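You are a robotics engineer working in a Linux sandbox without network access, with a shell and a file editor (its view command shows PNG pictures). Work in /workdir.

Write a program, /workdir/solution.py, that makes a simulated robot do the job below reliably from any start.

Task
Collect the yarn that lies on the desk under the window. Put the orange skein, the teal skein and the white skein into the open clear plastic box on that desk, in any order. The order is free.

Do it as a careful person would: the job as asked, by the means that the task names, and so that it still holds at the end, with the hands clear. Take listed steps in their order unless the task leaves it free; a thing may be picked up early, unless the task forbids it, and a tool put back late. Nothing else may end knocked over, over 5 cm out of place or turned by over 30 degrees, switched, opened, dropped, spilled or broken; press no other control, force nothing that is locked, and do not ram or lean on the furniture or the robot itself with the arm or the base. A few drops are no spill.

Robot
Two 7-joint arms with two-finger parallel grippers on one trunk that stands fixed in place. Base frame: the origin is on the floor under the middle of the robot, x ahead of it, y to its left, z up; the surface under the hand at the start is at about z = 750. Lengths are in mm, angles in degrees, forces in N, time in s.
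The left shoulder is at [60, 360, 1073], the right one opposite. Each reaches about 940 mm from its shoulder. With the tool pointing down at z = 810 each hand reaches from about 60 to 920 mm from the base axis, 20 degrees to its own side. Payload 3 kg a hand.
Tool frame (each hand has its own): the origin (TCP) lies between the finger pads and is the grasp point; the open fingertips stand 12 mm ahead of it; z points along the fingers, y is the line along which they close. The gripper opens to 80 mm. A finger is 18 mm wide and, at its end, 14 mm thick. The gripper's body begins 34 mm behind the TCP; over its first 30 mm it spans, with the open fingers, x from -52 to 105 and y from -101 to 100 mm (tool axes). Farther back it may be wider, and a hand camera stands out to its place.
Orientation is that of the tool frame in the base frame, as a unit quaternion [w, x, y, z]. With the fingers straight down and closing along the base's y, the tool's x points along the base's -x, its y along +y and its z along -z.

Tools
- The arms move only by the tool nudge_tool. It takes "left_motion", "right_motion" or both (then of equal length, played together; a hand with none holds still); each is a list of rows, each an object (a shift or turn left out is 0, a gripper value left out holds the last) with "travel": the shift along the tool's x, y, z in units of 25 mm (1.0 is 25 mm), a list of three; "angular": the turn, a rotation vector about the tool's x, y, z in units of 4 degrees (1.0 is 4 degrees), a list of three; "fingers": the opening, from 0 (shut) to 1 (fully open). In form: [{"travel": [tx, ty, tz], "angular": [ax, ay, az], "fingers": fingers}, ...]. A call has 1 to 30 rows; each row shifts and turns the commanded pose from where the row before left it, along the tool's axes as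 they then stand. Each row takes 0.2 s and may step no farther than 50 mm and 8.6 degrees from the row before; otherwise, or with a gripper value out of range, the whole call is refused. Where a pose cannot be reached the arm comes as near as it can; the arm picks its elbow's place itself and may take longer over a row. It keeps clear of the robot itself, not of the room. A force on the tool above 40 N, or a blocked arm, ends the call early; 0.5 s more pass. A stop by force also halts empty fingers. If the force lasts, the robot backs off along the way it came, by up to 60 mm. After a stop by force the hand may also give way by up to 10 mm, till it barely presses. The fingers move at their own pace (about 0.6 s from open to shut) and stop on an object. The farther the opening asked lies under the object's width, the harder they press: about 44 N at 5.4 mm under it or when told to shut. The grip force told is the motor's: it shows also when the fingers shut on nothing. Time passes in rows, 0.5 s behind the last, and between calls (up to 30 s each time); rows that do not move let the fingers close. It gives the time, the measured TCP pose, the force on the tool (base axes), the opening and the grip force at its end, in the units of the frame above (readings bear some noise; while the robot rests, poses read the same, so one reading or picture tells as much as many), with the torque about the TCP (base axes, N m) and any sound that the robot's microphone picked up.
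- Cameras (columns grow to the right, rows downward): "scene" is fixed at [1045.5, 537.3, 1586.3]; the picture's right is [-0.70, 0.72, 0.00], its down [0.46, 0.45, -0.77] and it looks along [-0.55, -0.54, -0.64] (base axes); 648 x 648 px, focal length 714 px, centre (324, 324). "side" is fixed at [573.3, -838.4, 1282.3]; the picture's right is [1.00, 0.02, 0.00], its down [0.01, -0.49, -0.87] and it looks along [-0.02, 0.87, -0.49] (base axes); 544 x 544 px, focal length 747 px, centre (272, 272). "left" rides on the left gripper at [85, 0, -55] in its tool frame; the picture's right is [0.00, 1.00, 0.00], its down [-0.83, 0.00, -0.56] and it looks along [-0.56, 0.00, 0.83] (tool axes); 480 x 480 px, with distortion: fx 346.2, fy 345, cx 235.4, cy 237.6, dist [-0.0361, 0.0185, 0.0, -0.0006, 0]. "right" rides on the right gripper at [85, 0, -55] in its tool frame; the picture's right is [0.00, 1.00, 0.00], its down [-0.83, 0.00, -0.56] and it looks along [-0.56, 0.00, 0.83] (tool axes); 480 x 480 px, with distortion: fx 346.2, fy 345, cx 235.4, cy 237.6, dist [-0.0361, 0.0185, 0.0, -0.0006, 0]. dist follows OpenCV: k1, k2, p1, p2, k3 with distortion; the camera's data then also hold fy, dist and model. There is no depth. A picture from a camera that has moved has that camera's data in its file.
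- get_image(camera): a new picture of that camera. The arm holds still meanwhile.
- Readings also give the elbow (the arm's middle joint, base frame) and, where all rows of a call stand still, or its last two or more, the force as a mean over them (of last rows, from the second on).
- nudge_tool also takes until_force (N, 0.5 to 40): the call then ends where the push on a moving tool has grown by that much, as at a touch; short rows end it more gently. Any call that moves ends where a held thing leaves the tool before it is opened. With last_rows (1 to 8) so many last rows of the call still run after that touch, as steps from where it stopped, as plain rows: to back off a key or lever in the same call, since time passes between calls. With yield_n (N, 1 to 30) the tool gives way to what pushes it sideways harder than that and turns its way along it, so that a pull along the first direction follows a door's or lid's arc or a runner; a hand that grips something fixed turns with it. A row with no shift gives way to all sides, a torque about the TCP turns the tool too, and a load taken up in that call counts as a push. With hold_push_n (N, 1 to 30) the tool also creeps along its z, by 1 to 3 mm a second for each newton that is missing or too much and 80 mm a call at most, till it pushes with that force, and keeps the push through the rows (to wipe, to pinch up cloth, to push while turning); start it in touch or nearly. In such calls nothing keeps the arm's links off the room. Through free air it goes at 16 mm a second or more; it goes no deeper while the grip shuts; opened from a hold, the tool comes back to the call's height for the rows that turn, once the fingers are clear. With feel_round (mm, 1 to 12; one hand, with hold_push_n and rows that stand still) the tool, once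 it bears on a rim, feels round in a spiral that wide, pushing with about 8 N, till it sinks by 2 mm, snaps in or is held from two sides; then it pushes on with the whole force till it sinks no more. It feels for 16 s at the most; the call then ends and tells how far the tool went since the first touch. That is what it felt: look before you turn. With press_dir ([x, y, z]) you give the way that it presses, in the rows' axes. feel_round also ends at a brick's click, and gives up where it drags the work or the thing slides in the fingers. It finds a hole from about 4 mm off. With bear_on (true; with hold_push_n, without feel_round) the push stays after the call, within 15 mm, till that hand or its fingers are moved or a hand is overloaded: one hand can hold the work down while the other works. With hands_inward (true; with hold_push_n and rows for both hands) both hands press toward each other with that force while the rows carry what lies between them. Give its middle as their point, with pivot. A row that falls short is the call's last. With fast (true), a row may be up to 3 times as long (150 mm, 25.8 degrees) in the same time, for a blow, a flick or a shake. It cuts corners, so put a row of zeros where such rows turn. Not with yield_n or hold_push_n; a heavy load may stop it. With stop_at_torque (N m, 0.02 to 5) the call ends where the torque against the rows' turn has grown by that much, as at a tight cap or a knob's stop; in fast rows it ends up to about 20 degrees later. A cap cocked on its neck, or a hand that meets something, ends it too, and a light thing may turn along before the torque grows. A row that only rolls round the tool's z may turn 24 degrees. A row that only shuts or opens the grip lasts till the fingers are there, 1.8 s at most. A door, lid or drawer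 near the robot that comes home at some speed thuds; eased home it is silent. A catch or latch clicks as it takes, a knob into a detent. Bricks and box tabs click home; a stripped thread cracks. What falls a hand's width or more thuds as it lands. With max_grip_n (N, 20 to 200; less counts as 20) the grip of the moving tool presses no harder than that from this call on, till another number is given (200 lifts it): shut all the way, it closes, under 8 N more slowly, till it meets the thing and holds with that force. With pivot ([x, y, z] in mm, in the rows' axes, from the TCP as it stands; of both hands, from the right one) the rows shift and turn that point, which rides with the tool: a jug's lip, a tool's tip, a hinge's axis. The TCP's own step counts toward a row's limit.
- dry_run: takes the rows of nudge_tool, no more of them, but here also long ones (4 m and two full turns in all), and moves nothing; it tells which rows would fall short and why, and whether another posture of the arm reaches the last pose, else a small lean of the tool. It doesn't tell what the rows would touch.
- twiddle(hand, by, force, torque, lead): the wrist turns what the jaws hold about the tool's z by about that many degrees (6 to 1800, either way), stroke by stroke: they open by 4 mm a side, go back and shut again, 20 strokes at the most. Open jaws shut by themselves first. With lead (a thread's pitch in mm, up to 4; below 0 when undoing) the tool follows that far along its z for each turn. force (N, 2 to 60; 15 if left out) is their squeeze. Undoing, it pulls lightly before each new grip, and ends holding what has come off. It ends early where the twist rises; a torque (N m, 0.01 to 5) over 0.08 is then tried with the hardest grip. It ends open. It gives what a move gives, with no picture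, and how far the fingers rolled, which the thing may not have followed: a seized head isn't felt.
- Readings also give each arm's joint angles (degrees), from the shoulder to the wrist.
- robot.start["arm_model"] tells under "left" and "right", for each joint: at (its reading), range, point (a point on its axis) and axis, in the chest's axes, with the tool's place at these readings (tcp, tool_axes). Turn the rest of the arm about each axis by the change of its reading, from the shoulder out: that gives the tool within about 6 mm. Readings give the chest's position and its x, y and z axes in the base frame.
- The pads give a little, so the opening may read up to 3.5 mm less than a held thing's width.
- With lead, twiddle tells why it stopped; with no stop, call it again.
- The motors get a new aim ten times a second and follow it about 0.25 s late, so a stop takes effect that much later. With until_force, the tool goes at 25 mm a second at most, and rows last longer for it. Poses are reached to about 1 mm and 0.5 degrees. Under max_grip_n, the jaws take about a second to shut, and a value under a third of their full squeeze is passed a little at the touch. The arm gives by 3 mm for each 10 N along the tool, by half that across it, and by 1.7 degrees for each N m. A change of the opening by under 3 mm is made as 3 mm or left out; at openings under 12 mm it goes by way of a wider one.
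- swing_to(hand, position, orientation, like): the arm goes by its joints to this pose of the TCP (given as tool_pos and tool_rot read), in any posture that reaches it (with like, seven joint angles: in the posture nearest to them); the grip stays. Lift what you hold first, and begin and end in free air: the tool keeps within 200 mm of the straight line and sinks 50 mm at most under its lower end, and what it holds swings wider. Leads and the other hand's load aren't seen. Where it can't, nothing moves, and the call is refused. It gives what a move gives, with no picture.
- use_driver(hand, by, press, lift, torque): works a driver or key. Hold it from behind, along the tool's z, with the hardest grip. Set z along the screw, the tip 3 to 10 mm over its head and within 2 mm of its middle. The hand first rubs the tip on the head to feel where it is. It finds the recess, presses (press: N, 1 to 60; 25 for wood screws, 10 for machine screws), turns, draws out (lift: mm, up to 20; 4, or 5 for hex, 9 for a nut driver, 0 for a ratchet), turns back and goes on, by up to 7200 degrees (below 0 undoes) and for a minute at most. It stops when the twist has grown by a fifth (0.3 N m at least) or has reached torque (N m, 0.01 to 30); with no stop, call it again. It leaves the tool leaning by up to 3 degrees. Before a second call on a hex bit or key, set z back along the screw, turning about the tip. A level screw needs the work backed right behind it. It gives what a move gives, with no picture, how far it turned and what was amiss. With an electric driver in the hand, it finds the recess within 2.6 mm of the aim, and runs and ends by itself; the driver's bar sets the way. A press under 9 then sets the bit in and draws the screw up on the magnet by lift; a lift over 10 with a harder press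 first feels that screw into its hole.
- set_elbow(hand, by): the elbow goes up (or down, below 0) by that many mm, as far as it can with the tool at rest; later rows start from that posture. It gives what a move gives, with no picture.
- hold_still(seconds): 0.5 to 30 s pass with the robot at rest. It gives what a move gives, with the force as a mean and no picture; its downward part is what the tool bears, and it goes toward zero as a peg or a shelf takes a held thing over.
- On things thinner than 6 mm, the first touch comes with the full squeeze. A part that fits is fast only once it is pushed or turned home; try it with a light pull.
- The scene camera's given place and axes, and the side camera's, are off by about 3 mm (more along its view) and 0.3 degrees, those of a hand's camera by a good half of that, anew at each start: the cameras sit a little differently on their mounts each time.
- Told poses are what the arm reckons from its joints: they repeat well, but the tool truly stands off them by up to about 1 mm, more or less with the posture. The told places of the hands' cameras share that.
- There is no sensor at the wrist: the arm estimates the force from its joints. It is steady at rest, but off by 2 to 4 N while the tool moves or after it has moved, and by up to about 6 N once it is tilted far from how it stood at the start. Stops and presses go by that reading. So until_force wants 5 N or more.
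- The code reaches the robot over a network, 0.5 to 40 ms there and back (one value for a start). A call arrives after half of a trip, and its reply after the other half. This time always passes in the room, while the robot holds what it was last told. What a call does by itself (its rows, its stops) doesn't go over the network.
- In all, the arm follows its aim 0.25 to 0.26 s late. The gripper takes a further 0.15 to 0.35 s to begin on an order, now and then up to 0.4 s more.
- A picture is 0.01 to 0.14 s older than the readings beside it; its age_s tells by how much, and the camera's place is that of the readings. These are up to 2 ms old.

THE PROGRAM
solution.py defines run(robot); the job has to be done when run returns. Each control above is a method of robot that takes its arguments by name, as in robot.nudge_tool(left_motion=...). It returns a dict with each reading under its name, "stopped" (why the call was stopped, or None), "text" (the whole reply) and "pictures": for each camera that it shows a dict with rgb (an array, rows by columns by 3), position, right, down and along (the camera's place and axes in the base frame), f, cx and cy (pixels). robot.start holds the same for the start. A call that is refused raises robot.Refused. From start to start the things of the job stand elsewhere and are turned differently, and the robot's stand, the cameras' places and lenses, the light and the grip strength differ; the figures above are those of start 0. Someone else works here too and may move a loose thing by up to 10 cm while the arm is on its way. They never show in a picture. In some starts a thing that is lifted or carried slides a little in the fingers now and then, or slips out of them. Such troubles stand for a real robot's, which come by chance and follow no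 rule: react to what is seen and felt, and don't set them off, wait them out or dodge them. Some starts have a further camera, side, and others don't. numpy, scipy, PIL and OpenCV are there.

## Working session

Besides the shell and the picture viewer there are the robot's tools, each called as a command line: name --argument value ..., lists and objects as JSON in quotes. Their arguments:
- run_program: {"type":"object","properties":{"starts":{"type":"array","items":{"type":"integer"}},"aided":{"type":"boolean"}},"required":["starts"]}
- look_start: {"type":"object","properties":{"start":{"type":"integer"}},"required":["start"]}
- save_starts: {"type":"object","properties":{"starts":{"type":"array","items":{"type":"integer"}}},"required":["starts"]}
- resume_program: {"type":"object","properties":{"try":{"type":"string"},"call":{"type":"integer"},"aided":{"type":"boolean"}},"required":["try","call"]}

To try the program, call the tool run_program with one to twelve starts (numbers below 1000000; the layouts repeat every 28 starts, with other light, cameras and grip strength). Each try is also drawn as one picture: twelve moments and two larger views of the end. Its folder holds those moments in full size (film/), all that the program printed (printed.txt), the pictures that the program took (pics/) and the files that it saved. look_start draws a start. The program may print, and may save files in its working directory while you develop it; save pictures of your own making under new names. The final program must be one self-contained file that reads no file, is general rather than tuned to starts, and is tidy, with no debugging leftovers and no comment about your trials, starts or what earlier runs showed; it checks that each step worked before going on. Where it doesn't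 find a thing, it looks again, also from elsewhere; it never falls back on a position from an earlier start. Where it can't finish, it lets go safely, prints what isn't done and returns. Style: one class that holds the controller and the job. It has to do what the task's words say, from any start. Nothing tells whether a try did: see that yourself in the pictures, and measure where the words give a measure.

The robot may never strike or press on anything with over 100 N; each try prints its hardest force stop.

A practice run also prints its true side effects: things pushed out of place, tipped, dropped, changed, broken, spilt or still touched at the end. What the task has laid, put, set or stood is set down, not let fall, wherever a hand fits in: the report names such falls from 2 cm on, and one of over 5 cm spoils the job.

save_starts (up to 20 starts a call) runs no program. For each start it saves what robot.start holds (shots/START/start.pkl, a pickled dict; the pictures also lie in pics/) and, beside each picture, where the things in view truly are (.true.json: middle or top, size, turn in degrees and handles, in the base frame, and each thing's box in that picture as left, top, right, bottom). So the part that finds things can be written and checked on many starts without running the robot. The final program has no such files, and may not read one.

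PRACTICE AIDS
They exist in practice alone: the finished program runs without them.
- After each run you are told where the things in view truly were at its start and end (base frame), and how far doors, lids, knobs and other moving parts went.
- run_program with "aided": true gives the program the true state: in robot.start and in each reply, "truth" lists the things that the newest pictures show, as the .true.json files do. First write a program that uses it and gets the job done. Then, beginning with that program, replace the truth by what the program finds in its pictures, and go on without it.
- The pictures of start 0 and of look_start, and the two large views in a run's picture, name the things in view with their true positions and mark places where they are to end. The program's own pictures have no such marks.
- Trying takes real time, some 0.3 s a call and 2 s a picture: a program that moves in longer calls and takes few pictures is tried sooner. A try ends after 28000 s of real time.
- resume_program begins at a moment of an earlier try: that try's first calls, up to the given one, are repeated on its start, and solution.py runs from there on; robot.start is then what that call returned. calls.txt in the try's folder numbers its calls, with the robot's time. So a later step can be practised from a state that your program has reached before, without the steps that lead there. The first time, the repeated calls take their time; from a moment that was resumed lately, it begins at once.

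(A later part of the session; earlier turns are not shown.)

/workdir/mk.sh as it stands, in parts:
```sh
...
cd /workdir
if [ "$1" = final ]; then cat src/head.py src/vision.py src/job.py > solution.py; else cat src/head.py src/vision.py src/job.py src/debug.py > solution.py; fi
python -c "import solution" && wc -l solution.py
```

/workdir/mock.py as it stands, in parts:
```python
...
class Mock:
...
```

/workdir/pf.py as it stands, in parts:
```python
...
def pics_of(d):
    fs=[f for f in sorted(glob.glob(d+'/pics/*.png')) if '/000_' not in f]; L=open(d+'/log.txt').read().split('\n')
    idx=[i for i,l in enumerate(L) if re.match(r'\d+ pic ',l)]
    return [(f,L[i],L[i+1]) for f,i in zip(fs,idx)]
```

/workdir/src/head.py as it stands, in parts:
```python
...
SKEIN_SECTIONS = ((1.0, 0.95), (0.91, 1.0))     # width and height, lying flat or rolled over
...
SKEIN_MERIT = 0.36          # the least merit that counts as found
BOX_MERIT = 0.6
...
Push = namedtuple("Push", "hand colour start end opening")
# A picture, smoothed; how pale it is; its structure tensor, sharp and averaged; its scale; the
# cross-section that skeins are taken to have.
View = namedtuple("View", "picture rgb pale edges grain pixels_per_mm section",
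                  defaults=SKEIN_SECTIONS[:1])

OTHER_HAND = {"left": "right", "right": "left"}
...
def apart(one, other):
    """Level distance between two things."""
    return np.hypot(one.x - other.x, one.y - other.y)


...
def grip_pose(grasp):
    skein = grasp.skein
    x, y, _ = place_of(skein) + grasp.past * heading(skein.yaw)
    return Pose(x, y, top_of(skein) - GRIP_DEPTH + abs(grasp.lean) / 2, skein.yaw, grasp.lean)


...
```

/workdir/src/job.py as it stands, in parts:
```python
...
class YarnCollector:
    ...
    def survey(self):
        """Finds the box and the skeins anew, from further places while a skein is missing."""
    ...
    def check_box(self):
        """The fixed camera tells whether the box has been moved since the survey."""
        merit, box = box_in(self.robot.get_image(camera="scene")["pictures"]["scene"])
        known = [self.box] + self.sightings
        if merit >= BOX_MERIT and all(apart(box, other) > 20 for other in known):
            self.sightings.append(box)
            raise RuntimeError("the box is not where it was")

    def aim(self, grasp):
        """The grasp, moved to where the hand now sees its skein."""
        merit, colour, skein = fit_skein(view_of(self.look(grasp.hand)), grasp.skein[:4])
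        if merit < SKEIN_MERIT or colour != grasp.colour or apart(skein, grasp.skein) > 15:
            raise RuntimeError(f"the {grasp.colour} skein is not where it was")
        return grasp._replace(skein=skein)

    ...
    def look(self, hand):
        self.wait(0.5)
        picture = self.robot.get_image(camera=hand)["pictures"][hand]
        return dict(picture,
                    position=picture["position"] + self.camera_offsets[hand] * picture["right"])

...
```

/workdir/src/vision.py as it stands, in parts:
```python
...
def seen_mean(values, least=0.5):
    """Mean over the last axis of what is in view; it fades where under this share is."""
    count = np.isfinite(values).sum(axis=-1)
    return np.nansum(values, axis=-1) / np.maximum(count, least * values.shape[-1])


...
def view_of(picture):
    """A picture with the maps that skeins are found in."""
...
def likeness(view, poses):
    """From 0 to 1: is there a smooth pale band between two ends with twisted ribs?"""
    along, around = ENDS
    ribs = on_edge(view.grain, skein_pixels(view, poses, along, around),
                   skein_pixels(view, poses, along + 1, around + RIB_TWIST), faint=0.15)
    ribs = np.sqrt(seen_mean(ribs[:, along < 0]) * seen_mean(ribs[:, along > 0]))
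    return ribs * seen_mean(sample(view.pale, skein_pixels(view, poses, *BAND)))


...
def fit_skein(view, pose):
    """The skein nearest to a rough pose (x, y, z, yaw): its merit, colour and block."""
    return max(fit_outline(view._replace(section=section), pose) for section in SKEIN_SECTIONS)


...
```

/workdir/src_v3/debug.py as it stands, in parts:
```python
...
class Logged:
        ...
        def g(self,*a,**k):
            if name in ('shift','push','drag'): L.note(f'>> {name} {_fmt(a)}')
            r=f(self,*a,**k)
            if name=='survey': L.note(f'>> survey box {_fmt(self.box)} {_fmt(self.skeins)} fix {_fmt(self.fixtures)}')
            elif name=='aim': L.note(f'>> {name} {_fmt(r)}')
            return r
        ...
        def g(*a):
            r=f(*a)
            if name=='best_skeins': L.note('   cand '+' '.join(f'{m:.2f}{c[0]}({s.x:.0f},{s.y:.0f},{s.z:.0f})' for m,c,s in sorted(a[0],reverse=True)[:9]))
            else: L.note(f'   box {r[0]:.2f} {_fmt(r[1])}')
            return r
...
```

run_program --starts '[142,143,144,145,146,147,148,149,150,151,152,153]'

```text
start 142: the program ran to its end; ended at 451 s after 211 calls; force stops 0; side effects: none; picture: runs/032_start142/film.png
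truly, at the start (base frame, mm): yarn skein middle [746.0, -327.0, 787.0], turned 178.0 degrees; yarn box middle [670.0, 240.0, 830.0], turned 0.0 degrees; yarn skein middle [642.0, -11.0, 787.0], turned 178.0 degrees; yarn skein middle [639.0, -151.0, 787.0], turned -19.0 degrees; webcam shutter middle [913.0, 28.0, 1173.0], slid to 0.0 (shut 0.0, open 22.0); sale computer power button middle [875.0, -189.0, 839.0], slid to -0.0 (shut 0.0, open 2.0); sale computer middle [964.0, 16.0, 967.0], turned -103.0 degrees; calculator plus key middle [841.0, 218.0, 764.0], slid to -0.0 (shut 0.0, open 2.0); memo pad middle [763.0, -527.0, 818.0], turned -95.0 degrees; calculator equals key middle [850.0, 242.0, 764.0], slid to -0.0 (shut 0.0, open 2.0); tablet case middle [761.0, -528.0, 810.0], turned -97.0 degrees; calculator minus key middle [863.0, 210.0, 764.0], slid to -0.0 (shut 0.0, open 2.0); calculator zero key middle [859.0, 265.0, 764.0], slid to -0.0 (shut 0.0, open 2.0); calculator three key middle [872.0, 234.0, 764.0], slid to -0.0 (shut 0.0, open 2.0); calculator clear key middle [867.0, 289.0, 764.0], slid to -0.0 (shut 0.0, open 2.0); calculator two key middle [880.0, 257.0, 764.0], slid to -0.0 (shut 0.0, open 2.0)
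truly, at the end (base frame, mm): yarn skein middle [685.0, 136.0, 791.0], turned 180.0 degrees; yarn box middle [670.0, 240.0, 830.0], turned 0.0 degrees; yarn skein middle [687.0, 241.0, 791.0], turned 180.0 degrees; yarn skein middle [688.0, 345.0, 791.0], turned -1.0 degrees
truly, parts that move: webcam shutter slides from 0 (shut) to 22 (open) mm: 0 at the start, 0 to 0 on the way, 0 at the end; sale computer power button slides from 0 (shut) to 2 (open) mm: -0 at the start, -0 to -0 on the way, -0 at the end; calculator plus key slides from 0 (shut) to 2 (open) mm: -0 at the start, -0 to -0 on the way, -0 at the end; calculator equals key slides from 0 (shut) to 2 (open) mm: -0 at the start, -0 to -0 on the way, -0 at the end; calculator minus key slides from 0 (shut) to 2 (open) mm: -0 at the start, -0 to -0 on the way, -0 at the end; calculator zero key slides from 0 (shut) to 2 (open) mm: -0 at the start, -0 to -0 on the way, -0 at the end; calculator three key slides from 0 (shut) to 2 (open) mm: -0 at the start, -0 to -0 on the way, -0 at the end; calculator clear key slides from 0 (shut) to 2 (open) mm: -0 at the start, -0 to -0 on the way, -0 at the end
All yarn is in the box.

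start 143: the program ran to its end; ended at 525 s after 246 calls; force stops 0; side effects: none; picture: runs/032_start143/film.png
truly, at the start (base frame, mm): yarn skein middle [609.0, -264.0, 787.0], turned 0.0 degrees; yarn box middle [670.0, 290.0, 830.0], turned 0.0 degrees; yarn skein middle [701.0, 52.0, 787.0], turned 20.0 degrees; yarn skein middle [716.0, -129.0, 787.0], turned 26.0 degrees; webcam shutter middle [913.0, 78.0, 1173.0], slid to 0.0 (shut 0.0, open 22.0); sale computer middle [964.0, 66.0, 967.0], turned -103.0 degrees
truly, at the end (base frame, mm): yarn skein middle [684.0, 186.0, 791.0], turned 0.0 degrees; yarn box middle [670.0, 290.0, 830.0], turned 0.0 degrees; yarn skein middle [657.0, 290.0, 791.0], turned -180.0 degrees; yarn skein middle [686.0, 396.0, 791.0], turned 0.0 degrees
truly, parts that move: webcam shutter slides from 0 (shut) to 22 (open) mm: 0 at the start, 0 to 0 on the way, 0 at the end; sale computer power button slides from 0 (shut) to 2 (open) mm: -0 at the start, -0 to -0 on the way, -0 at the end; calculator minus key slides from 0 (shut) to 2 (open) mm: -0 at the start, -0 to -0 on the way, -0 at the end; calculator plus key slides from 0 (shut) to 2 (open) mm: -0 at the start, -0 to -0 on the way, -0 at the end; calculator times key slides from 0 (shut) to 2 (open) mm: -0 at the start, -0 to -0 on the way, -0 at the end; calculator equals key slides from 0 (shut) to 2 (open) mm: -0 at the start, -0 to -0 on the way, -0 at the end; calculator zero key slides from 0 (shut) to 2 (open) mm: -0 at the start, -0 to -0 on the way, -0 at the end; calculator clear key slides from 0 (shut) to 2 (open) mm: -0 at the start, -0 to -0 on the way, -0 at the end
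All yarn is in the box.

start 144: the program ran to its end; ended at 473 s after 221 calls; force stops 0; side effects: none; picture: runs/032_start144/film.png
truly, at the start (base frame, mm): yarn skein middle [646.0, -267.0, 787.0], turned -165.0 degrees; yarn box middle [670.0, 240.0, 830.0], turned 0.0 degrees; yarn skein middle [635.0, -71.0, 787.0], turned 3.0 degrees; yarn skein middle [700.0, -160.0, 787.0], turned 0.0 degrees; webcam shutter middle [913.0, 27.0, 1173.0], slid to 0.0 (shut 0.0, open 22.0); sale computer middle [964.0, 16.0, 967.0], turned -103.0 degrees; calculator plus key middle [841.0, 218.0, 764.0], slid to -0.0 (shut 0.0, open 2.0); calculator equals key middle [850.0, 242.0, 764.0], slid to -0.0 (shut 0.0, open 2.0); calculator minus key middle [863.0, 210.0, 764.0], slid to -0.0 (shut 0.0, open 2.0); calculator zero key middle [859.0, 265.0, 764.0], slid to -0.0 (shut 0.0, open 2.0); calculator three key middle [872.0, 234.0, 764.0], slid to -0.0 (shut 0.0, open 2.0); calculator times key middle [885.0, 202.0, 764.0], slid to -0.0 (shut 0.0, open 2.0)
truly, at the end (base frame, mm): yarn skein middle [685.0, 135.0, 791.0], turned 180.0 degrees; yarn box middle [670.0, 240.0, 830.0], turned 0.0 degrees; yarn skein middle [653.0, 345.0, 791.0], turned -177.0 degrees; yarn skein middle [684.0, 240.0, 791.0], turned 0.0 degrees
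truly, parts that move: webcam shutter slides from 0 (shut) to 22 (open) mm: 0 at the start, 0 to 0 on the way, 0 at the end; calculator plus key slides from 0 (shut) to 2 (open) mm: -0 at the start, -0 to -0 on the way, -0 at the end; calculator equals key slides from 0 (shut) to 2 (open) mm: -0 at the start, -0 to -0 on the way, -0 at the end; calculator minus key slides from 0 (shut) to 2 (open) mm: -0 at the start, -0 to -0 on the way, -0 at the end; calculator zero key slides from 0 (shut) to 2 (open) mm: -0 at the start, -0 to -0 on the way, -0 at the end; calculator three key slides from 0 (shut) to 2 (open) mm: -0 at the start, -0 to -0 on the way, -0 at the end; calculator times key slides from 0 (shut) to 2 (open) mm: -0 at the start, -0 to -0 on the way, -0 at the end; sale computer power button slides from 0 (shut) to 2 (open) mm: -0 at the start, -0 to -0 on the way, -0 at the end
All yarn is in the box.

start 145: the program ran to its end; ended at 439 s after 211 calls; force stops 0; side effects: none; picture: runs/032_start145/film.png
truly, at the start (base frame, mm): yarn skein middle [700.0, -300.0, 787.0], turned 0.0 degrees; yarn box middle [670.0, 240.0, 830.0], turned 0.0 degrees; yarn skein middle [680.0, -20.0, 787.0], turned 0.0 degrees; yarn skein middle [662.0, -166.0, 787.0], turned -33.0 degrees; webcam shutter middle [913.0, 27.0, 1173.0], slid to 0.0 (shut 0.0, open 22.0); sale computer power button middle [875.0, -189.0, 839.0], slid to -0.0 (shut 0.0, open 2.0); sale computer middle [964.0, 16.0, 967.0], turned -103.0 degrees; memo pad middle [762.0, -527.0, 818.0], turned -95.0 degrees; tablet case middle [761.0, -529.0, 810.0], turned -97.0 degrees; calculator plus key middle [841.0, 218.0, 764.0], slid to -0.0 (shut 0.0, open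 2.0); calculator equals key middle [850.0, 242.0, 764.0], slid to -0.0 (shut 0.0, open 2.0)
truly, at the end (base frame, mm): yarn skein middle [686.0, 134.0, 791.0], turned 0.0 degrees; yarn box middle [670.0, 240.0, 830.0], turned 0.0 degrees; yarn skein middle [685.0, 241.0, 791.0], turned 0.0 degrees; yarn skein middle [697.0, 346.0, 791.0], turned 0.0 degrees
truly, parts that move: webcam shutter slides from 0 (shut) to 22 (open) mm: 0 at the start, 0 to 0 on the way, 0 at the end; sale computer power button slides from 0 (shut) to 2 (open) mm: -0 at the start, -0 to -0 on the way, -0 at the end; calculator plus key slides from 0 (shut) to 2 (open) mm: -0 at the start, -0 to -0 on the way, -0 at the end; calculator equals key slides from 0 (shut) to 2 (open) mm: -0 at the start, -0 to -0 on the way, -0 at the end; calculator minus key slides from 0 (shut) to 2 (open) mm: -0 at the start, -0 to -0 on the way, -0 at the end; calculator times key slides from 0 (shut) to 2 (open) mm: -0 at the start, -0 to -0 on the way, -0 at the end; calculator zero key slides from 0 (shut) to 2 (open) mm: -0 at the start, -0 to -0 on the way, -0 at the end; calculator clear key slides from 0 (shut) to 2 (open) mm: -0 at the start, -0 to -0 on the way, -0 at the end
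All yarn is in the box.

start 146: the program ran to its end; ended at 410 s after 191 calls; force stops 0; side effects: none; picture: runs/032_start146/film.png
truly, at the start (base frame, mm): yarn skein middle [700.0, -250.0, 787.0], turned 0.0 degrees; yarn box middle [642.0, 299.0, 830.0], turned -91.0 degrees; yarn skein middle [632.0, 36.0, 787.0], turned -30.0 degrees; yarn skein middle [638.0, -142.0, 787.0], turned -180.0 degrees; memo pad middle [762.0, -477.0, 818.0], turned -95.0 degrees
truly, at the end (base frame, mm): yarn skein middle [641.0, 282.0, 791.0], turned -92.0 degrees; yarn box middle [642.0, 299.0, 830.0], turned -91.0 degrees; yarn skein middle [746.0, 280.0, 791.0], turned -92.0 degrees; yarn skein middle [536.0, 285.0, 791.0], turned 89.0 degrees
truly, parts that move: webcam shutter slides from 0 (shut) to 22 (open) mm: 0 at the start, 0 to 0 on the way, 0 at the end; sale computer power button slides from 0 (shut) to 2 (open) mm: -0 at the start, -0 to -0 on the way, -0 at the end; calculator plus key slides from 0 (shut) to 2 (open) mm: -0 at the start, -0 to -0 on the way, -0 at the end; calculator minus key slides from 0 (shut) to 2 (open) mm: -0 at the start, -0 to -0 on the way, -0 at the end; calculator times key slides from 0 (shut) to 2 (open) mm: -0 at the start, -0 to -0 on the way, -0 at the end; calculator equals key slides from 0 (shut) to 2 (open) mm: -0 at the start, -0 to -0 on the way, -0 at the end; calculator slash key slides from 0 (shut) to 2 (open) mm: -0 at the start, -0 to -0 on the way, -0 at the end; calculator three key slides from 0 (shut) to 2 (open) mm: -0 at the start, -0 to -0 on the way, -0 at the end
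All yarn is in the box.

start 147: the program ran to its end; ended at 539 s after 252 calls; force stops 0; side effects: none; picture: runs/032_start147/film.png
truly, at the start (base frame, mm): yarn skein middle [679.0, -200.0, 787.0], turned 159.0 degrees; yarn box middle [670.0, 340.0, 830.0], turned 0.0 degrees; yarn skein middle [711.0, 61.0, 787.0], turned -1.0 degrees; yarn skein middle [671.0, -40.0, 787.0], turned 177.0 degrees
truly, at the end (base frame, mm): yarn skein middle [686.0, 341.0, 791.0], turned -180.0 degrees; yarn box middle [670.0, 340.0, 830.0], turned 0.0 degrees; yarn skein middle [685.0, 448.0, 791.0], turned 0.0 degrees; yarn skein middle [687.0, 236.0, 791.0], turned -180.0 degrees
truly, parts that move: sale computer power button slides from 0 (shut) to 2 (open) mm: -0 at the start, -0 to -0 on the way, -0 at the end; calculator plus key slides from 0 (shut) to 2 (open) mm: -0 at the start, -0 to -0 on the way, -0 at the end; calculator minus key slides from 0 (shut) to 2 (open) mm: -0 at the start, -0 to -0 on the way, -0 at the end; calculator times key slides from 0 (shut) to 2 (open) mm: -0 at the start, -0 to -0 on the way, -0 at the end; calculator slash key slides from 0 (shut) to 2 (open) mm: -0 at the start, -0 to -0 on the way, -0 at the end; calculator equals key slides from 0 (shut) to 2 (open) mm: -0 at the start, -0 to -0 on the way, -0 at the end; calculator three key slides from 0 (shut) to 2 (open) mm: -0 at the start, -0 to -0 on the way, -0 at the end; calculator six key slides from 0 (shut) to 2 (open) mm: -0 at the start, -0 to -0 on the way, -0 at the end
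Setback: the white skein is not where it was
Setback: the white skein is not where it was
Setback: the white skein is not where it was
Setback: the white skein is not where it was
Setback: the skein slipped from the right hand
All yarn is in the box.

start 148: the program ran to its end; ended at 335 s after 159 calls; force stops 0; side effects: none; picture: runs/032_start148/film.png
truly, at the start (base frame, mm): yarn skein middle [661.0, -160.0, 787.0], turned -172.0 degrees; yarn box middle [670.0, 340.0, 830.0], turned 0.0 degrees; yarn skein middle [602.0, 55.0, 787.0], turned -4.0 degrees; yarn skein middle [635.0, -47.0, 787.0], turned 8.0 degrees; webcam shutter middle [913.0, 127.0, 1173.0], slid to 0.0 (shut 0.0, open 22.0); memo pad middle [762.0, -427.0, 818.0], turned -95.0 degrees; tablet case middle [761.0, -429.0, 810.0], turned -97.0 degrees; sale computer power button middle [875.0, -89.0, 839.0], slid to -0.0 (shut 0.0, open 2.0); pocket folder middle [761.0, -434.0, 797.0], turned -96.0 degrees
truly, at the end (base frame, mm): yarn skein middle [686.0, 447.0, 791.0], turned 179.0 degrees; yarn box middle [670.0, 340.0, 830.0], turned 0.0 degrees; yarn skein middle [685.0, 235.0, 791.0], turned 0.0 degrees; yarn skein middle [685.0, 342.0, 791.0], turned -1.0 degrees
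truly, parts that move: webcam shutter slides from 0 (shut) to 22 (open) mm: 0 at the start, 0 to 0 on the way, 0 at the end; sale computer power button slides from 0 (shut) to 2 (open) mm: -0 at the start, -0 to -0 on the way, -0 at the end; calculator plus key slides from 0 (shut) to 2 (open) mm: -0 at the start, -0 to -0 on the way, -0 at the end; calculator equals key slides from 0 (shut) to 2 (open) mm: -0 at the start, -0 to -0 on the way, -0 at the end; calculator zero key slides from 0 (shut) to 2 (open) mm: -0 at the start, -0 to -0 on the way, -0 at the end; calculator clear key slides from 0 (shut) to 2 (open) mm: -0 at the start, -0 to -0 on the way, -0 at the end; calculator minus key slides from 0 (shut) to 2 (open) mm: -0 at the start, -0 to -0 on the way, -0 at the end; calculator three key slides from 0 (shut) to 2 (open) mm: -0 at the start, -0 to -0 on the way, -0 at the end
All yarn is in the box.

start 149: the program ran to its end; ended at 443 s after 212 calls; force stops 0; side effects: none; picture: runs/032_start149/film.png
truly, at the start (base frame, mm): yarn skein middle [805.0, -268.0, 787.0], turned 1.0 degrees; yarn box middle [670.0, 290.0, 830.0], turned 0.0 degrees; yarn skein middle [677.0, 44.0, 787.0], turned -32.0 degrees; yarn skein middle [637.0, -89.0, 787.0], turned 6.0 degrees; webcam shutter middle [913.0, 78.0, 1173.0], slid to 0.0 (shut 0.0, open 22.0); memo pad middle [763.0, -477.0, 818.0], turned -95.0 degrees; tablet case middle [761.0, -478.0, 810.0], turned -97.0 degrees
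truly, at the end (base frame, mm): yarn skein middle [686.0, 291.0, 791.0], turned 0.0 degrees; yarn box middle [670.0, 290.0, 830.0], turned 0.0 degrees; yarn skein middle [657.0, 186.0, 791.0], turned -1.0 degrees; yarn skein middle [698.0, 397.0, 791.0], turned -1.0 degrees
truly, parts that move: webcam shutter slides from 0 (shut) to 22 (open) mm: 0 at the start, 0 to 0 on the way, 0 at the end; sale computer power button slides from 0 (shut) to 2 (open) mm: -0 at the start, -0 to -0 on the way, -0 at the end; calculator plus key slides from 0 (shut) to 2 (open) mm: -0 at the start, -0 to -0 on the way, -0 at the end; calculator minus key slides from 0 (shut) to 2 (open) mm: -0 at the start, -0 to -0 on the way, -0 at the end; calculator times key slides from 0 (shut) to 2 (open) mm: -0 at the start, -0 to -0 on the way, -0 at the end; calculator equals key slides from 0 (shut) to 2 (open) mm: -0 at the start, -0 to -0 on the way, -0 at the end; calculator zero key slides from 0 (shut) to 2 (open) mm: -0 at the start, -0 to -0 on the way, -0 at the end; calculator clear key slides from 0 (shut) to 2 (open) mm: -0 at the start, -0 to -0 on the way, -0 at the end
Setback: the white skein is not where it was
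All yarn is in the box.

start 150: the program ran to its end; ended at 473 s after 223 calls; force stops 0; side effects: none; picture: runs/032_start150/film.png
truly, at the start (base frame, mm): yarn skein middle [717.0, -216.0, 787.0], turned -174.0 degrees; yarn box middle [640.0, 313.0, 830.0], turned 12.0 degrees; yarn skein middle [695.0, 38.0, 787.0], turned -2.0 degrees; yarn skein middle [629.0, -85.0, 787.0], turned 157.0 degrees; webcam shutter middle [913.0, 77.0, 1173.0], slid to 0.0 (shut 0.0, open 22.0)
truly, at the end (base frame, mm): yarn skein middle [654.0, 315.0, 791.0], turned -168.0 degrees; yarn box middle [640.0, 313.0, 830.0], turned 12.0 degrees; yarn skein middle [635.0, 420.0, 791.0], turned 12.0 degrees; yarn skein middle [677.0, 213.0, 791.0], turned -168.0 degrees
truly, parts that move: webcam shutter slides from 0 (shut) to 22 (open) mm: 0 at the start, 0 to 0 on the way, 0 at the end; sale computer power button slides from 0 (shut) to 2 (open) mm: -0 at the start, -0 to -0 on the way, -0 at the end; calculator plus key slides from 0 (shut) to 2 (open) mm: -0 at the start, -0 to -0 on the way, -0 at the end; calculator minus key slides from 0 (shut) to 2 (open) mm: -0 at the start, -0 to -0 on the way, -0 at the end; calculator times key slides from 0 (shut) to 2 (open) mm: -0 at the start, -0 to -0 on the way, -0 at the end; calculator slash key slides from 0 (shut) to 2 (open) mm: -0 at the start, -0 to -0 on the way, -0 at the end; calculator equals key slides from 0 (shut) to 2 (open) mm: -0 at the start, -0 to -0 on the way, -0 at the end; calculator three key slides from 0 (shut) to 2 (open) mm: -0 at the start, -0 to -0 on the way, -0 at the end
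Setback: the box is not where it was
All yarn is in the box.

start 151: the program ran to its end; ended at 436 s after 213 calls; force stops 1, the hardest at 40 N; side effects: none; picture: runs/032_start151/film.png
truly, at the start (base frame, mm): yarn skein middle [725.0, -196.0, 787.0], turned 175.0 degrees; yarn box middle [720.0, 340.0, 830.0], turned 0.0 degrees; yarn skein middle [730.0, 80.0, 787.0], turned 0.0 degrees; yarn skein middle [678.0, -56.0, 787.0], turned -141.0 degrees; webcam shutter middle [963.0, 127.0, 1173.0], slid to 0.0 (shut 0.0, open 22.0); memo pad middle [812.0, -427.0, 818.0], turned -95.0 degrees
truly, at the end (base frame, mm): yarn skein middle [747.0, 234.0, 791.0], turned 180.0 degrees; yarn box middle [720.0, 340.0, 830.0], turned 0.0 degrees; yarn skein middle [733.0, 342.0, 791.0], turned 0.0 degrees; yarn skein middle [737.0, 445.0, 791.0], turned 180.0 degrees
truly, parts that move: webcam shutter slides from 0 (shut) to 22 (open) mm: 0 at the start, 0 to 0 on the way, 0 at the end; sale computer power button slides from 0 (shut) to 2 (open) mm: -0 at the start, -0 to -0 on the way, -0 at the end; calculator plus key slides from 0 (shut) to 2 (open) mm: -0 at the start, -0 to -0 on the way, -0 at the end; calculator minus key slides from 0 (shut) to 2 (open) mm: -0 at the start, -0 to -0 on the way, -0 at the end; calculator times key slides from 0 (shut) to 2 (open) mm: -0 at the start, -0 to -0 on the way, -0 at the end; calculator equals key slides from 0 (shut) to 2 (open) mm: -0 at the start, -0 to -0 on the way, -0 at the end; calculator zero key slides from 0 (shut) to 2 (open) mm: -0 at the start, -0 to -0 on the way, -0 at the end; calculator clear key slides from 0 (shut) to 2 (open) mm: -0 at the start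, -0 to -0 on the way, -0 at the end
Setback: the fingers did not get down beside the white skein
All yarn is in the box.

start 152: the program ran to its end; ended at 474 s after 224 calls; force stops 0; side effects: none; picture: runs/032_start152/film.png
truly, at the start (base frame, mm): yarn skein middle [648.0, -223.0, 787.0], turned -177.0 degrees; yarn box middle [670.0, 340.0, 830.0], turned 0.0 degrees; yarn skein middle [594.0, 128.0, 787.0], turned 5.0 degrees; yarn skein middle [721.0, -30.0, 787.0], turned -64.0 degrees; sale computer power button middle [875.0, -89.0, 839.0], slid to -0.0 (shut 0.0, open 2.0); memo pad middle [762.0, -427.0, 818.0], turned -95.0 degrees; tablet case middle [761.0, -429.0, 810.0], turned -97.0 degrees; pocket folder middle [761.0, -434.0, 797.0], turned -96.0 degrees
truly, at the end (base frame, mm): yarn skein middle [679.0, 236.0, 791.0], turned 0.0 degrees; yarn box middle [670.0, 340.0, 830.0], turned 0.0 degrees; yarn skein middle [685.0, 342.0, 791.0], turned 0.0 degrees; yarn skein middle [687.0, 447.0, 791.0], turned -1.0 degrees
truly, parts that move: sale computer power button slides from 0 (shut) to 2 (open) mm: -0 at the start, -0 to -0 on the way, -0 at the end; calculator plus key slides from 0 (shut) to 2 (open) mm: -0 at the start, -0 to -0 on the way, -0 at the end; calculator minus key slides from 0 (shut) to 2 (open) mm: -0 at the start, -0 to -0 on the way, -0 at the end; calculator times key slides from 0 (shut) to 2 (open) mm: -0 at the start, -0 to -0 on the way, -0 at the end; calculator slash key slides from 0 (shut) to 2 (open) mm: -0 at the start, -0 to -0 on the way, -0 at the end; calculator three key slides from 0 (shut) to 2 (open) mm: -0 at the start, -0 to -0 on the way, -0 at the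 end; calculator six key slides from 0 (shut) to 2 (open) mm: -0 at the start, -0 to -0 on the way, -0 at the end; calculator nine key slides from 0 (shut) to 2 (open) mm: -0 at the start, -0 to -0 on the way, -0 at the end
Setback: the teal skein is not where it was
All yarn is in the box.

start 153: the program ran to its end; ended at 478 s after 228 calls; force stops 0; side effects: none; picture: runs/032_start153/film.png
truly, at the start (base frame, mm): yarn skein middle [647.0, -263.0, 787.0], turned 164.0 degrees; yarn box middle [670.0, 290.0, 830.0], turned 0.0 degrees; yarn skein middle [599.0, 28.0, 787.0], turned -142.0 degrees; yarn skein middle [717.0, -119.0, 787.0], turned -171.0 degrees; webcam shutter middle [913.0, 78.0, 1173.0], slid to 0.0 (shut 0.0, open 22.0)
truly, at the end (base frame, mm): yarn skein middle [659.0, 291.0, 791.0], turned -180.0 degrees; yarn box middle [670.0, 290.0, 830.0], turned 0.0 degrees; yarn skein middle [686.0, 397.0, 791.0], turned 180.0 degrees; yarn skein middle [659.0, 186.0, 791.0], turned -1.0 degrees
truly, parts that move: webcam shutter slides from 0 (shut) to 22 (open) mm: 0 at the start, 0 to 0 on the way, 0 at the end; sale computer power button slides from 0 (shut) to 2 (open) mm: -0 at the start, -0 to -0 on the way, -0 at the end; calculator plus key slides from 0 (shut) to 2 (open) mm: -0 at the start, -0 to -0 on the way, -0 at the end; calculator minus key slides from 0 (shut) to 2 (open) mm: -0 at the start, -0 to -0 on the way, -0 at the end; calculator times key slides from 0 (shut) to 2 (open) mm: -0 at the start, -0 to -0 on the way, -0 at the end; calculator equals key slides from 0 (shut) to 2 (open) mm: -0 at the start, -0 to -0 on the way, -0 at the end; calculator three key slides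 from 0 (shut) to 2 (open) mm: -0 at the start, -0 to -0 on the way, -0 at the end; calculator slash key slides from 0 (shut) to 2 (open) mm: -0 at the start, -0 to -0 on the way, -0 at the end
Setback: the orange skein is not where it was
Setback: the box is not where it was
Setback: the skein slipped from the right hand
All yarn is in the box.
```

```bash
cd /workdir; echo == 147; grep ">> \(aim\|shift\|push\)\|>> survey\|free_hands/rise" runs/032_start147/log.txt | sed 's/ fix .*//' | cut -c1-200 | head -40
```

```text
== 147
>> survey box B(667.7,341.0,830,0.0) {teal:B(670.0,-44.5,788,-2.5), white:B(676.0,-197.5,788,159.5), orange:B(708.8,63.0,788,0.0)}
>> shift ((left,orange,B(708.8,63.0,788,0.0),0,0),B(681.7,376.0,792,0.0))
>> aim (left,orange,B(709.3,62.0,788,-0.5),0,0)
>> aim (left,orange,B(709.3,62.0,788,-0.5),0,0)
>> survey box B(668.0,340.7,830,0.0) {teal:B(670.5,-44.5,788,-3.0), orange:B(681.0,377.0,792,0.0), white:B(675.8,-197.8,788,159.5)}
>> push ((left,orange,(681.0,310.0,802.0,0.0,0.0),(681.0,373.7,802.0,0.0,0.0),22))
>> survey box B(668.6,341.0,830,0.0) {orange:B(682.2,447.3,792,-0.2), teal:B(670.5,-44.5,788,-3.0), white:B(675.5,-197.2,788,159.5)}
>> shift ((left,teal,B(670.5,-44.5,788,-3.0),0,0),B(682.6,306.0,792,0.0))
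>> aim (left,teal,B(669.2,-39.0,788,-3.0),0,0)
>> aim (left,teal,B(668.7,-39.0,788,-3.0),0,0)
>> survey box B(668.3,341.0,830,0.0) {orange:B(682.3,447.3,792,-0.2), teal:B(683.8,308.2,792,-0.3), white:B(676.0,-197.2,788,159.5)}
>> push ((left,teal,(683.7,375.2,802.0,0.0,0.0),(683.7,308.0,802.0,0.0,0.0),22))
>> survey box B(668.6,340.7,830,-0.1) {orange:B(682.3,448.0,792,-0.3), teal:B(684.5,236.7,792,0.2), white:B(675.7,-197.5,788,159.5)}
>> shift ((left,white,B(675.7,-197.5,788,-200.5),40,0),B(656.6,340.7,792,-0.1))
>> survey box B(668.3,341.3,830,0.0) {orange:B(682.0,448.2,792,-0.3), teal:B(684.2,237.3,792,0.5), white:B(675.2,-196.7,788,159.2)}
>> shift ((left,white,B(675.2,-196.7,788,-200.8),40,0),B(656.3,341.3,792,0.0))
>> survey box B(669.0,340.7,830,-0.1) {orange:B(682.5,448.0,792,-0.2), teal:B(685.0,236.7,792,0.5), white:B(675.7,-197.2,788,159.7)}
>> shift ((left,white,B(675.7,-197.2,788,-200.3),40,0),B(657.0,340.7,792,-0.1))
>> survey box B(667.7,341.0,830,0.1) {orange:B(682.2,448.2,792,0.0), teal:B(684.7,237.3,792,0.5), white:B(675.7,-197.2,788,159.5)}
>> shift ((left,white,B(675.7,-197.2,788,-200.5),40,0),B(655.7,341.0,792,0.1))
>> survey box B(667.7,340.3,830,0.4) {orange:B(682.0,448.0,792,-0.5), teal:B(684.2,236.8,792,0.3), white:B(678.5,-203.3,788,159.2)}
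>> shift ((right,white,B(678.5,-203.3,788,-20.8),0,0),B(667.7,-130.0,788,0.0))
>> aim (right,white,B(680.5,-202.5,788,-20.8),0,0)
>> aim (right,white,B(680.5,-202.2,788,-20.8),0,0)
206 t=441.0 free_hands/rise/move right [668, -130, 999] F=[3, -2, -1] w=0.0/30.2 
>> survey box B(668.3,341.0,830,0.0) {orange:B(682.3,448.2,792,-0.3), white:B(668.3,-132.7,788,-0.5), teal:B(684.8,237.0,792,0.2)}
>> shift ((left,white,B(668.3,-132.7,788,-0.5),0,0),B(682.3,341.0,792,0.0))
>> aim (left,white,B(666.8,-128.4,788,0.0),0,0)
>> aim (left,white,B(666.0,-128.1,788,0.3),0,0)
>> survey box B(668.3,340.7,830,0.0) {orange:B(681.5,448.5,792,0.0), teal:B(684.5,237.0,792,0.5), white:B(682.0,340.0,792,0.5)}
```

```bash
cd /workdir && echo == 151; grep -v "look_from\|cand" runs/032_start151/log.txt | sed 's/ fix .*//' | cut -c1-200 | grep -B14 -A8 "passed its limit"; for s in 150 153; do echo == $s; grep -A1 "pic scene" runs/032_start$s/log.txt | grep box\ 0 | tr '\n' ' '; grep -m1 ">> survey" runs/032_start$s/log.txt | cut -c1-50; done
```

```text
== 151
69 t=143.2 shift/pick/approach/rest/travel/move left [461, 401, 1221] F=[1, 0, 2] w=79.9/0.0 
70 t=146.3 shift/pick/approach/travel/move right [723, -195, 1001] F=[-1, -1, 2] w=79.9/0.2 
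72 pic right shift/pick/aim/look cpu=25.4
>> aim (right,white,B(725.2,-197.0,788,-4.9),0,0)
73 t=153.9 shift/pick/lower/move right [726, -196, 896] F=[0, 1, 3] w=79.9/0.1 
74 t=155.5 shift/pick/lower/move right [727, -196, 878] F=[0, 1, 2] w=79.9/0.1 
76 pic right shift/pick/aim/look cpu=25.6
>> aim (right,white,B(724.4,-197.0,788,-5.2),0,0)
77 t=157.3 shift/pick/move right [724, -197, 878] F=[0, 1, 1] w=79.9/0.0 
78 t=160.8 shift/pick/lower/move right [724, -196, 836] F=[-1, 1, 1] w=79.9/0.1 stopped in row 15 (right hand): the force on the tool changed by as much as was asked; the commanded pose now 
79 t=162.0 shift/pick/lower/move right [724, -196, 835] F=[-1, 1, 2] w=79.9/0.1 stopped in row 4 (right hand): the force on the tool changed by as much as was asked; the commanded pose now l
80 t=162.9 shift/pick/move right [724, -197, 849] F=[0, 0, 0] w=79.9/0.0 
81 t=163.6 shift/pick/move right [725, -194, 849] F=[-2, 0, 1] w=79.9/0.0 
82 t=165.6 shift/pick/lower/move right [725, -193, 835] F=[0, 1, 3] w=79.9/0.0 stopped in row 7 (right hand): the force on the tool changed by as much as was asked; the commanded pose now l
83 t=166.4 shift/pick/lower/move right [725, -193, 835] F=[0, 1, 2] w=79.9/0.0 stopped in row 2 (right hand): the force on the tool passed its limit at 40 N (the readings are from after the
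84 t=167.1 shift/pick/move right [726, -194, 849] F=[0, 1, -1] w=79.9/0.0 
85 t=167.9 shift/pick/move right [725, -200, 850] F=[0, 1, 1] w=79.9/0.1 
86 t=169.8 shift/pick/lower/move right [724, -199, 836] F=[0, 1, 0] w=79.9/0.1 stopped in row 7 (right hand): the force on the tool changed by as much as was asked; the commanded pose now l
87 t=170.8 shift/pick/lower/move right [724, -200, 836] F=[0, 0, 0] w=79.9/0.1 stopped in row 3 (right hand): the force on the tool changed by as much as was asked; the commanded pose now l
88 t=171.5 shift/pick/move right [724, -199, 850] F=[-1, 0, 1] w=79.9/0.0 
90 t=174.1 free_hands/rise/move right [724, -200, 910] F=[-1, 0, 2] w=79.9/0.0 
91 t=175.4 free_hands/rise/move right [724, -198, 1000] F=[0, 1, 0] w=79.9/0.1 
   box 0.94 B(719.3,341.3,830,0.1)
== 150
   box 0.62 B(803.0,-323.0,830,84.2)    box 0.62 B(803.0,-323.0,830,84.2)    box 0.76 B(639.4,315.3,830,11.9)    box 0.76 B(641.0,315.4,830,12.5)    box 0.69 B(640.3,315.0,830,12.6)    box 0.98 B(640.0,315.3,830,11.9)    box 0.74 B(640.0,315.7,830,11.8) >> survey box B(642.7,313.7,830,11.8) {teal:B(629.
== 153
   box 0.81 B(668.0,288.0,830,0.4)    box 0.58 B(757.7,-302.6,830,173.2)    box 0.78 B(668.7,286.3,830,0.7)    box 0.61 B(757.0,-303.3,830,174.3)    box 0.61 B(757.0,-303.3,830,174.3)    box 0.94 B(668.7,286.4,830,0.2)    box 0.77 B(669.3,286.7,830,-0.6) >> survey box B(671.4,291.3,830,0.0) {teal:B(719.5
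```

```bash
cd /workdir && grep -A12 "^91 t=" runs/032_start151/log.txt | grep -v "cand" | sed 's/ fix .*//' | cut -c1-200; grep ">> survey" runs/032_start151/log.txt | sed 's/ fix .*//' | sed -n 3,4p; grep -n "pic left shift/pick/aim" runs/032_start147/log.txt; grep -B3 -A2 "pic left shift/pick/aim" runs/032_start147/log.txt | sed -n '28,36p' | cut -c1-160; cat pf.py; ls runs/032_start147/pics | wc -l;  ls runs/032_start147/pics | head -5
```

```text
91 t=175.4 free_hands/rise/move right [724, -198, 1000] F=[0, 1, 0] w=79.9/0.1 
92 t=178.5 survey/look_from/travel/move right [455, -256, 1221] F=[1, 1, -1] w=79.9/0.2 
94 pic right survey/look_from/look cpu=25.8
95 t=182.3 survey/look_from/travel/move left [465, 103, 1220] F=[1, 2, 2] w=79.9/0.2 
97 pic left survey/look_from/look cpu=25.8
98 t=186.4 survey/locate_box/look_from/travel/move left [634, 356, 1161] F=[0, 1, 1] w=79.9/0.0 
100 pic left survey/locate_box/look_from/look cpu=25.9
   box 0.94 B(719.3,341.3,830,0.1)
>> survey box B(719.3,341.3,830,0.1) {teal:B(736.0,445.7,792,0.0), orange:B(731.0,77.5,788,0.5), white:B(692.2,-140.2,788,-5.0)}
>> shift ((left,white,B(692.2,-140.2,788,-5.0),-15,0),B(743.1,306.4,792,0.1))
101 t=196.3 shift/pick/approach/rest/travel/move right [441, -400, 1219] F=[-1, 1, 1] w=79.9/0.1 
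>> survey box B(719.3,341.0,830,0.0) {teal:B(735.7,446.0,792,0.0), orange:B(729.5,82.0,788,0.3), white:B(723.7,-195.0,788,-4.7)}
>> survey box B(719.3,341.3,830,0.1) {teal:B(736.0,445.7,792,0.0), orange:B(731.0,77.5,788,0.5), white:B(692.2,-140.2,788,-5.0)}
17:17 pic left shift/pick/aim/look cpu=8.4
21:21 pic left shift/pick/aim/look cpu=8.6
74:71 pic left shift/pick/aim/look cpu=24.3
79:76 pic left shift/pick/aim/look cpu=24.4
133:127 pic left shift/pick/aim/look cpu=39.6
148:142 pic left shift/pick/aim/look cpu=46.7
163:157 pic left shift/pick/aim/look cpu=54.4
179:173 pic left shift/pick/aim/look cpu=61.5
226:220 pic left shift/pick/aim/look cpu=78.2
231:225 pic left shift/pick/aim/look cpu=78.4
129 t=277.1 survey/look_from/rest/travel/move left [460, 400, 1219] F=[0, -1, 1] w=79.9/0.1 
130 t=278.8 survey/look_from/travel/move right [454, -256, 1220] F=[2, -3, -1] w=79.9/0.0 
--
>> shift ((left,white,B(675.2,-196.7,788,-200.8),40,0),B(656.3,341.3,792,0.0))
139 t=296.2 shift/pick/approach/rest/travel/move right [440, -400, 1220] F=[1, 0, -1] w=79.9/0.1 
140 t=302.6 shift/pick/approach/travel/move left [630, -178, 1002] F=[1, -2, 2] w=79.9/0.1 
142 pic left shift/pick/aim/look cpu=46.7
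144 t=311.7 survey/look_from/rest/travel/move left [460, 400, 1220] F=[-1, -1, 3] w=79.9/0.0 
145 t=313.3 survey/look_from/travel/move right [473, -290, 1220] F=[1, -2, 1] w=79.9/0.1 
"""pictures of a run with the call chain"""
import glob,re
def pics_of(d):
    fs=[f for f in sorted(glob.glob(d+'/pics/*.png')) if '/000_' not in f]; L=open(d+'/log.txt').read().split('\n')
    idx=[i for i,l in enumerate(L) if re.match(r'\d+ pic ',l)]
    return [(f,L[i],L[i+1]) for f,i in zip(fs,idx)]
112
000_left.json
000_left.png
000_right.json
000_right.png
000_scene.json
```

```bash
cd /workdir && cat > t6.py <<'E'
import json,numpy as np,sys
from PIL import Image
from pf import pics_of
ns={}; exec(open('src/head.py').read()+open('src/vision.py').read(),ns)
d='runs/032_start147'
def load(f):
    p=json.load(open(f[:-4]+'.json')); p={k:(np.array(v) if isinstance(v,list) else v) for k,v in p.items()}; p['rgb']=np.array(Image.open(f).convert('RGB')); return p
off=ns['camera_offset'](load(d+'/pics/000_left.png'))
fs=[f for f,l,n in pics_of(d) if 'aim' in l and l.split()[0] in ('127','142','157','173')]
for f in fs:
    p=load(f); p['position']=p['position']+off*p['right']
    v=ns['view_of'](p)
    m,c,s=ns['fit_skein'](v,(675.5,-197.3,787.5,-200.5)); print(f,off,round(m,2),c,np.round(s[:4],1))
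    for sec in ns['SKEIN_SECTIONS']:
        vv=v._replace(section=sec); b=np.array([[679,-200,787.5,159.]]); print('  truth: like',ns['likeness'](vv,b),'sharp',ns['sharpness'](vv,ns['blurred'](vv.edges,.3),b,2))
Image.open(fs[0]).save('m.png')
E
python t6.py
```

```text
runs/032_start147/pics/154_left.png 0.3610629693818602 0.0 white [ 680.3 -198.3  787.5 -200.7]
  truth: like [0.] sharp [0.7801862]
  truth: like [0.] sharp [0.52922538]
runs/032_start147/pics/171_left.png 0.3610629693818602 0.0 white [ 679.7 -198.8  787.5 -201. ]
  truth: like [0.] sharp [0.75225554]
  truth: like [0.] sharp [0.58995898]
runs/032_start147/pics/188_left.png 0.3610629693818602 0.0 white [ 679.5 -199.3  787.5 -200.5]
  truth: like [0.] sharp [0.7828926]
  truth: like [0.] sharp [0.53568572]
runs/032_start147/pics/206_left.png 0.3610629693818602 0.0 white [ 679.5 -199.3  787.5 -200.5]
  truth: like [0.] sharp [0.74588117]
  truth: like [0.] sharp [0.56039055]
```

View /workdir/m.png

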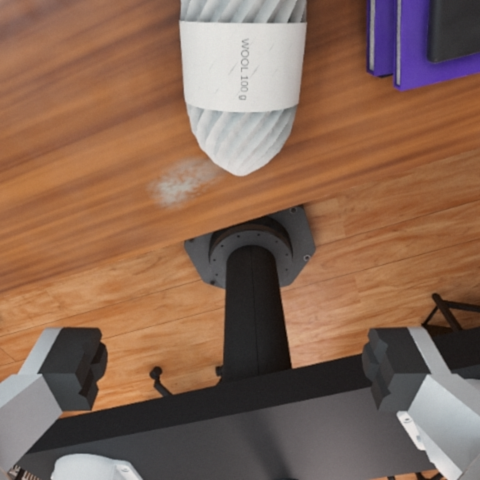

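```bash
cd /workdir && python - <<'E'
def sub(f,a,b,n=1):
    s=open(f).read(); assert s.count(a)==n,(f,a,s.count(a)); open(f,'w').write(s.replace(a,b))
sub('src/head.py','''# A picture, smoothed; how pale it is; its structure tensor, sharp and averaged; its scale; the
# cross-section that skeins are taken to have.
View = namedtuple("View", "picture rgb pale edges grain pixels_per_mm section",
                  defaults=SKEIN_SECTIONS[:1])
''','''# A picture, smoothed; how pale it is; its structure tensor, sharp and averaged; its scale; the
# cross-section that skeins are taken to have; whether one end of a skein may be out of view.
View = namedtuple("View", "picture rgb pale edges grain pixels_per_mm section cropped",
                  defaults=(SKEIN_SECTIONS[0], False))
''')
sub('src/vision.py','''    ribs = np.sqrt(seen_mean(ribs[:, along < 0])''','''    if view.cropped:
        ribs = np.where(np.isnan(ribs), seen_mean(ribs)[:, None], ribs)
    ribs = np.sqrt(seen_mean(ribs[:, along < 0])''')
sub('src/job.py','''        merit, colour, skein = fit_skein(view_of(self.look(grasp.hand)), grasp.skein[:4])
        if merit < SKEIN_MERIT or colour != grasp.colour or apart(skein, grasp.skein) > 15:
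''','''        view = view_of(self.look(grasp.hand))._replace(cropped=True)
        merit, colour, skein = fit_skein(view, grasp.skein[:4])
        if merit < SKEIN_MERIT or colour != grasp.colour or apart(skein, grasp.skein) > 15:
            self.blocked.append(grip_pose(grasp))
''')
sub('src/job.py','''        if merit >= BOX_MERIT and all(apart(box, other) > 20 for other in known):
''','''        if (merit >= BOX_MERIT and apart(box, self.box) < 200
                and all(apart(box, other) > 20 for other in known)):
''')
E
cat > t7.py <<'E'
"""all aim pictures: merit with and without cropping, against what the next survey showed"""
import json,numpy as np,sys,glob,re
from PIL import Image
from multiprocessing import Pool
ns={}; exec(open('src/head.py').read()+open('src/vision.py').read(),ns)
def load(f):
    p=json.load(open(f[:-4]+'.json')); p={k:(np.array(v) if isinstance(v,list) else v) for k,v in p.items()}; p['rgb']=np.array(Image.open(f).convert('RGB')); return p
def one(d):
    L=open(d+'/log.txt').read().split('\n'); fs=[f for f in sorted(glob.glob(d+'/pics/*.png')) if '/000_' not in f]
    try: off={h:ns['camera_offset'](load(d+f'/pics/000_{h}.png')) for h in ('left','right')}
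    except Exception: return []
    k=-1; g=None; out=[]
    for i,l in enumerate(L):
        m=re.match(r'>> (?:shift \(|aim )\((\w+),(\w+),B\((.*?)\),(-?\d+),(-?\d+)',l)
        if m: g=(m[1],m[2],[float(v) for v in m[3].split(',')],int(m[4]),int(m[5]))
        if re.match(r'\d+ pic ',l):
            k+=1
            if '/aim/' in l and k<len(fs):
                p=load(fs[k]); p['position']=p['position']+off[g[0]]*p['right']; v=ns['view_of'](p)
                a=ns['fit_skein'](v,g[2]); b=ns['fit_skein'](v._replace(cropped=True),g[2])
                ok=L[i+1].startswith('>> aim'); moved=None
                if not ok:
                    for x in L[i:]:
                        q=re.match(r'>> survey.*'+g[1]+r':B\((.*?)\)',x)
                        if q: w=[float(v) for v in q[1].split(',')]; moved=np.hypot(w[0]-g[2][0],w[1]-g[2][1]); break
                out.append((d[5:],l.split()[0],g[1],g[3],ok,moved,a[0],b[0],b[1],np.hypot(b[2].x-g[2][0],b[2].y-g[2][1])))
    return out
if __name__=='__main__':
    R=sum(Pool(2).map(one,[d for d in sorted(glob.glob('runs/0*')) if d[5:8] in ('024','025','026','028','029','032')]),[])
    for past in (0,-15,20,40):
        A=[r for r in R if r[4] and r[3]==past]; print('accepted past',past,len(A),'old min',np.round(sorted(r[6] for r in A)[:4],2),'new min',np.round(sorted(r[7] for r in A)[:4],2))
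    for r in R:
        if not r[4]: print(r[0],r[1],r[2],'past',r[3],'moved',None if r[5] is None else round(r[5]),'old %.2f new %.2f %s off %.0f'%r[6:])
E
OMP_NUM_THREADS=1 timeout 560 python t7.py
```

```text
accepted past 0 252 old min [0.43 0.5  0.51 0.51] new min [0.44 0.5  0.51 0.51]
accepted past -15 23 old min [0.6  0.63 0.65 0.66] new min [0.6  0.63 0.65 0.67]
accepted past 20 6 old min [0.54 0.6  0.67 0.72] new min [0.54 0.6  0.67 0.71]
accepted past 40 38 old min [0.48 0.48 0.5  0.52] new min [0.51 0.52 0.53 0.54]
024_start119 126 white past 40 moved 6 old 0.00 new 0.69 white off 6
024_start132 21 orange past 0 moved 62 old 0.08 new 0.08 orange off 22
025_start23 21 orange past 0 moved 96 old 0.03 new 0.03 white off 18
026_start8 76 white past 0 moved 86 old 0.02 new 0.02 white off 16
028_start26 206 teal past 0 moved 4 old 0.61 new 0.62 teal off 3
028_start26 227 teal past 0 moved 5 old 0.62 new 0.63 teal off 3
028_start26 248 teal past 0 moved 5 old 0.61 new 0.63 teal off 3
028_start26 269 teal past 0 moved 4 old 0.61 new 0.63 teal off 3
028_start26 290 teal past 0 moved 5 old 0.60 new 0.61 teal off 3
028_start26 311 teal past 0 moved 4 old 0.62 new 0.63 teal off 3
028_start26 332 teal past 0 moved 4 old 0.62 new 0.63 teal off 3
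028_start36 389 white past 0 moved 0 old 0.51 new 0.51 white off 2
028_start36 403 white past 0 moved 0 old 0.48 new 0.48 white off 2
028_start8 73 white past 0 moved 65 old 0.05 new 0.05 orange off 23
029_start112 110 orange past 0 moved 58 old 0.04 new 0.04 white off 21
029_start129 24 teal past 0 moved 66 old 0.05 new 0.05 orange off 18
029_start133 161 white past 0 moved 75 old 0.04 new 0.04 white off 16
029_start137 22 orange past 0 moved 100 old 0.02 new 0.02 white off 20
029_start141 23 white past 0 moved None old 0.06 new 0.06 white off 18
032_start147 127 white past 40 moved 1 old 0.00 new 0.68 white off 5
032_start147 142 white past 40 moved 1 old 0.00 new 0.67 white off 6
032_start147 157 white past 40 moved 0 old 0.00 new 0.67 white off 6
032_start147 173 white past 40 moved 7 old 0.00 new 0.68 white off 6
032_start149 131 white past 0 moved 88 old 0.03 new 0.03 white off 7
032_start152 22 teal past 0 moved 85 old 0.00 new 0.00 white off 16
032_start153 21 orange past -15 moved 69 old 0.04 new 0.04 white off 21
```

```bash
cd /workdir && cat > t8.py <<'E'
"""useless pictures: the program has to give up cleanly"""
import sys,numpy as np,time,warnings
import mock
def one(kind):
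    ns={}; exec(''.join(open('src/'+f).read() for f in ('head.py','vision.py','job.py')),ns)
    m=mock.Mock(0,ns); rng=np.random.default_rng(0); ns['YarnCollector'].PATIENCE=2
    def get_image(camera):
        p=dict(m.start['pictures'][camera]); rgb=p['rgb']
        if camera!='scene':
            p['position']=np.array(m.st[camera+'_tool_pos'])+[-85,0,55]
        p['rgb']={'black':0*rgb,'white':0*rgb+255,'noise':rng.integers(0,255,rgb.shape).astype(np.uint8)}[kind]
        return {'pictures':{camera:p}}
    m.get_image=get_image; t=time.time(); print('==',kind); ns['run'](m); print(m.calls,'calls',round(time.time()-t),'s')
    for z in ('black','white'):
        p=get_image('left')['pictures']['left']; print(len(list(ns['skeins_in'](p,None))),end=' ')
    print()
for k in ('black','white','noise'): one(k)
E
OMP_NUM_THREADS=1 timeout 500 python t8.py 2>&1 | tail -30
```

```text
== black
Setback: the box is not to be seen
Setback: the box is not to be seen
Not seen in the box: orange, teal, white.
14 calls 5 s
0 0 
== white
Setback: the box is not to be seen
Setback: the box is not to be seen
Not seen in the box: orange, teal, white.
14 calls 5 s
0 0 
== noise
Setback: the box is not to be seen
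Setback: the box is not to be seen
Not seen in the box: orange, teal, white.
14 calls 5 s
0 0 
```

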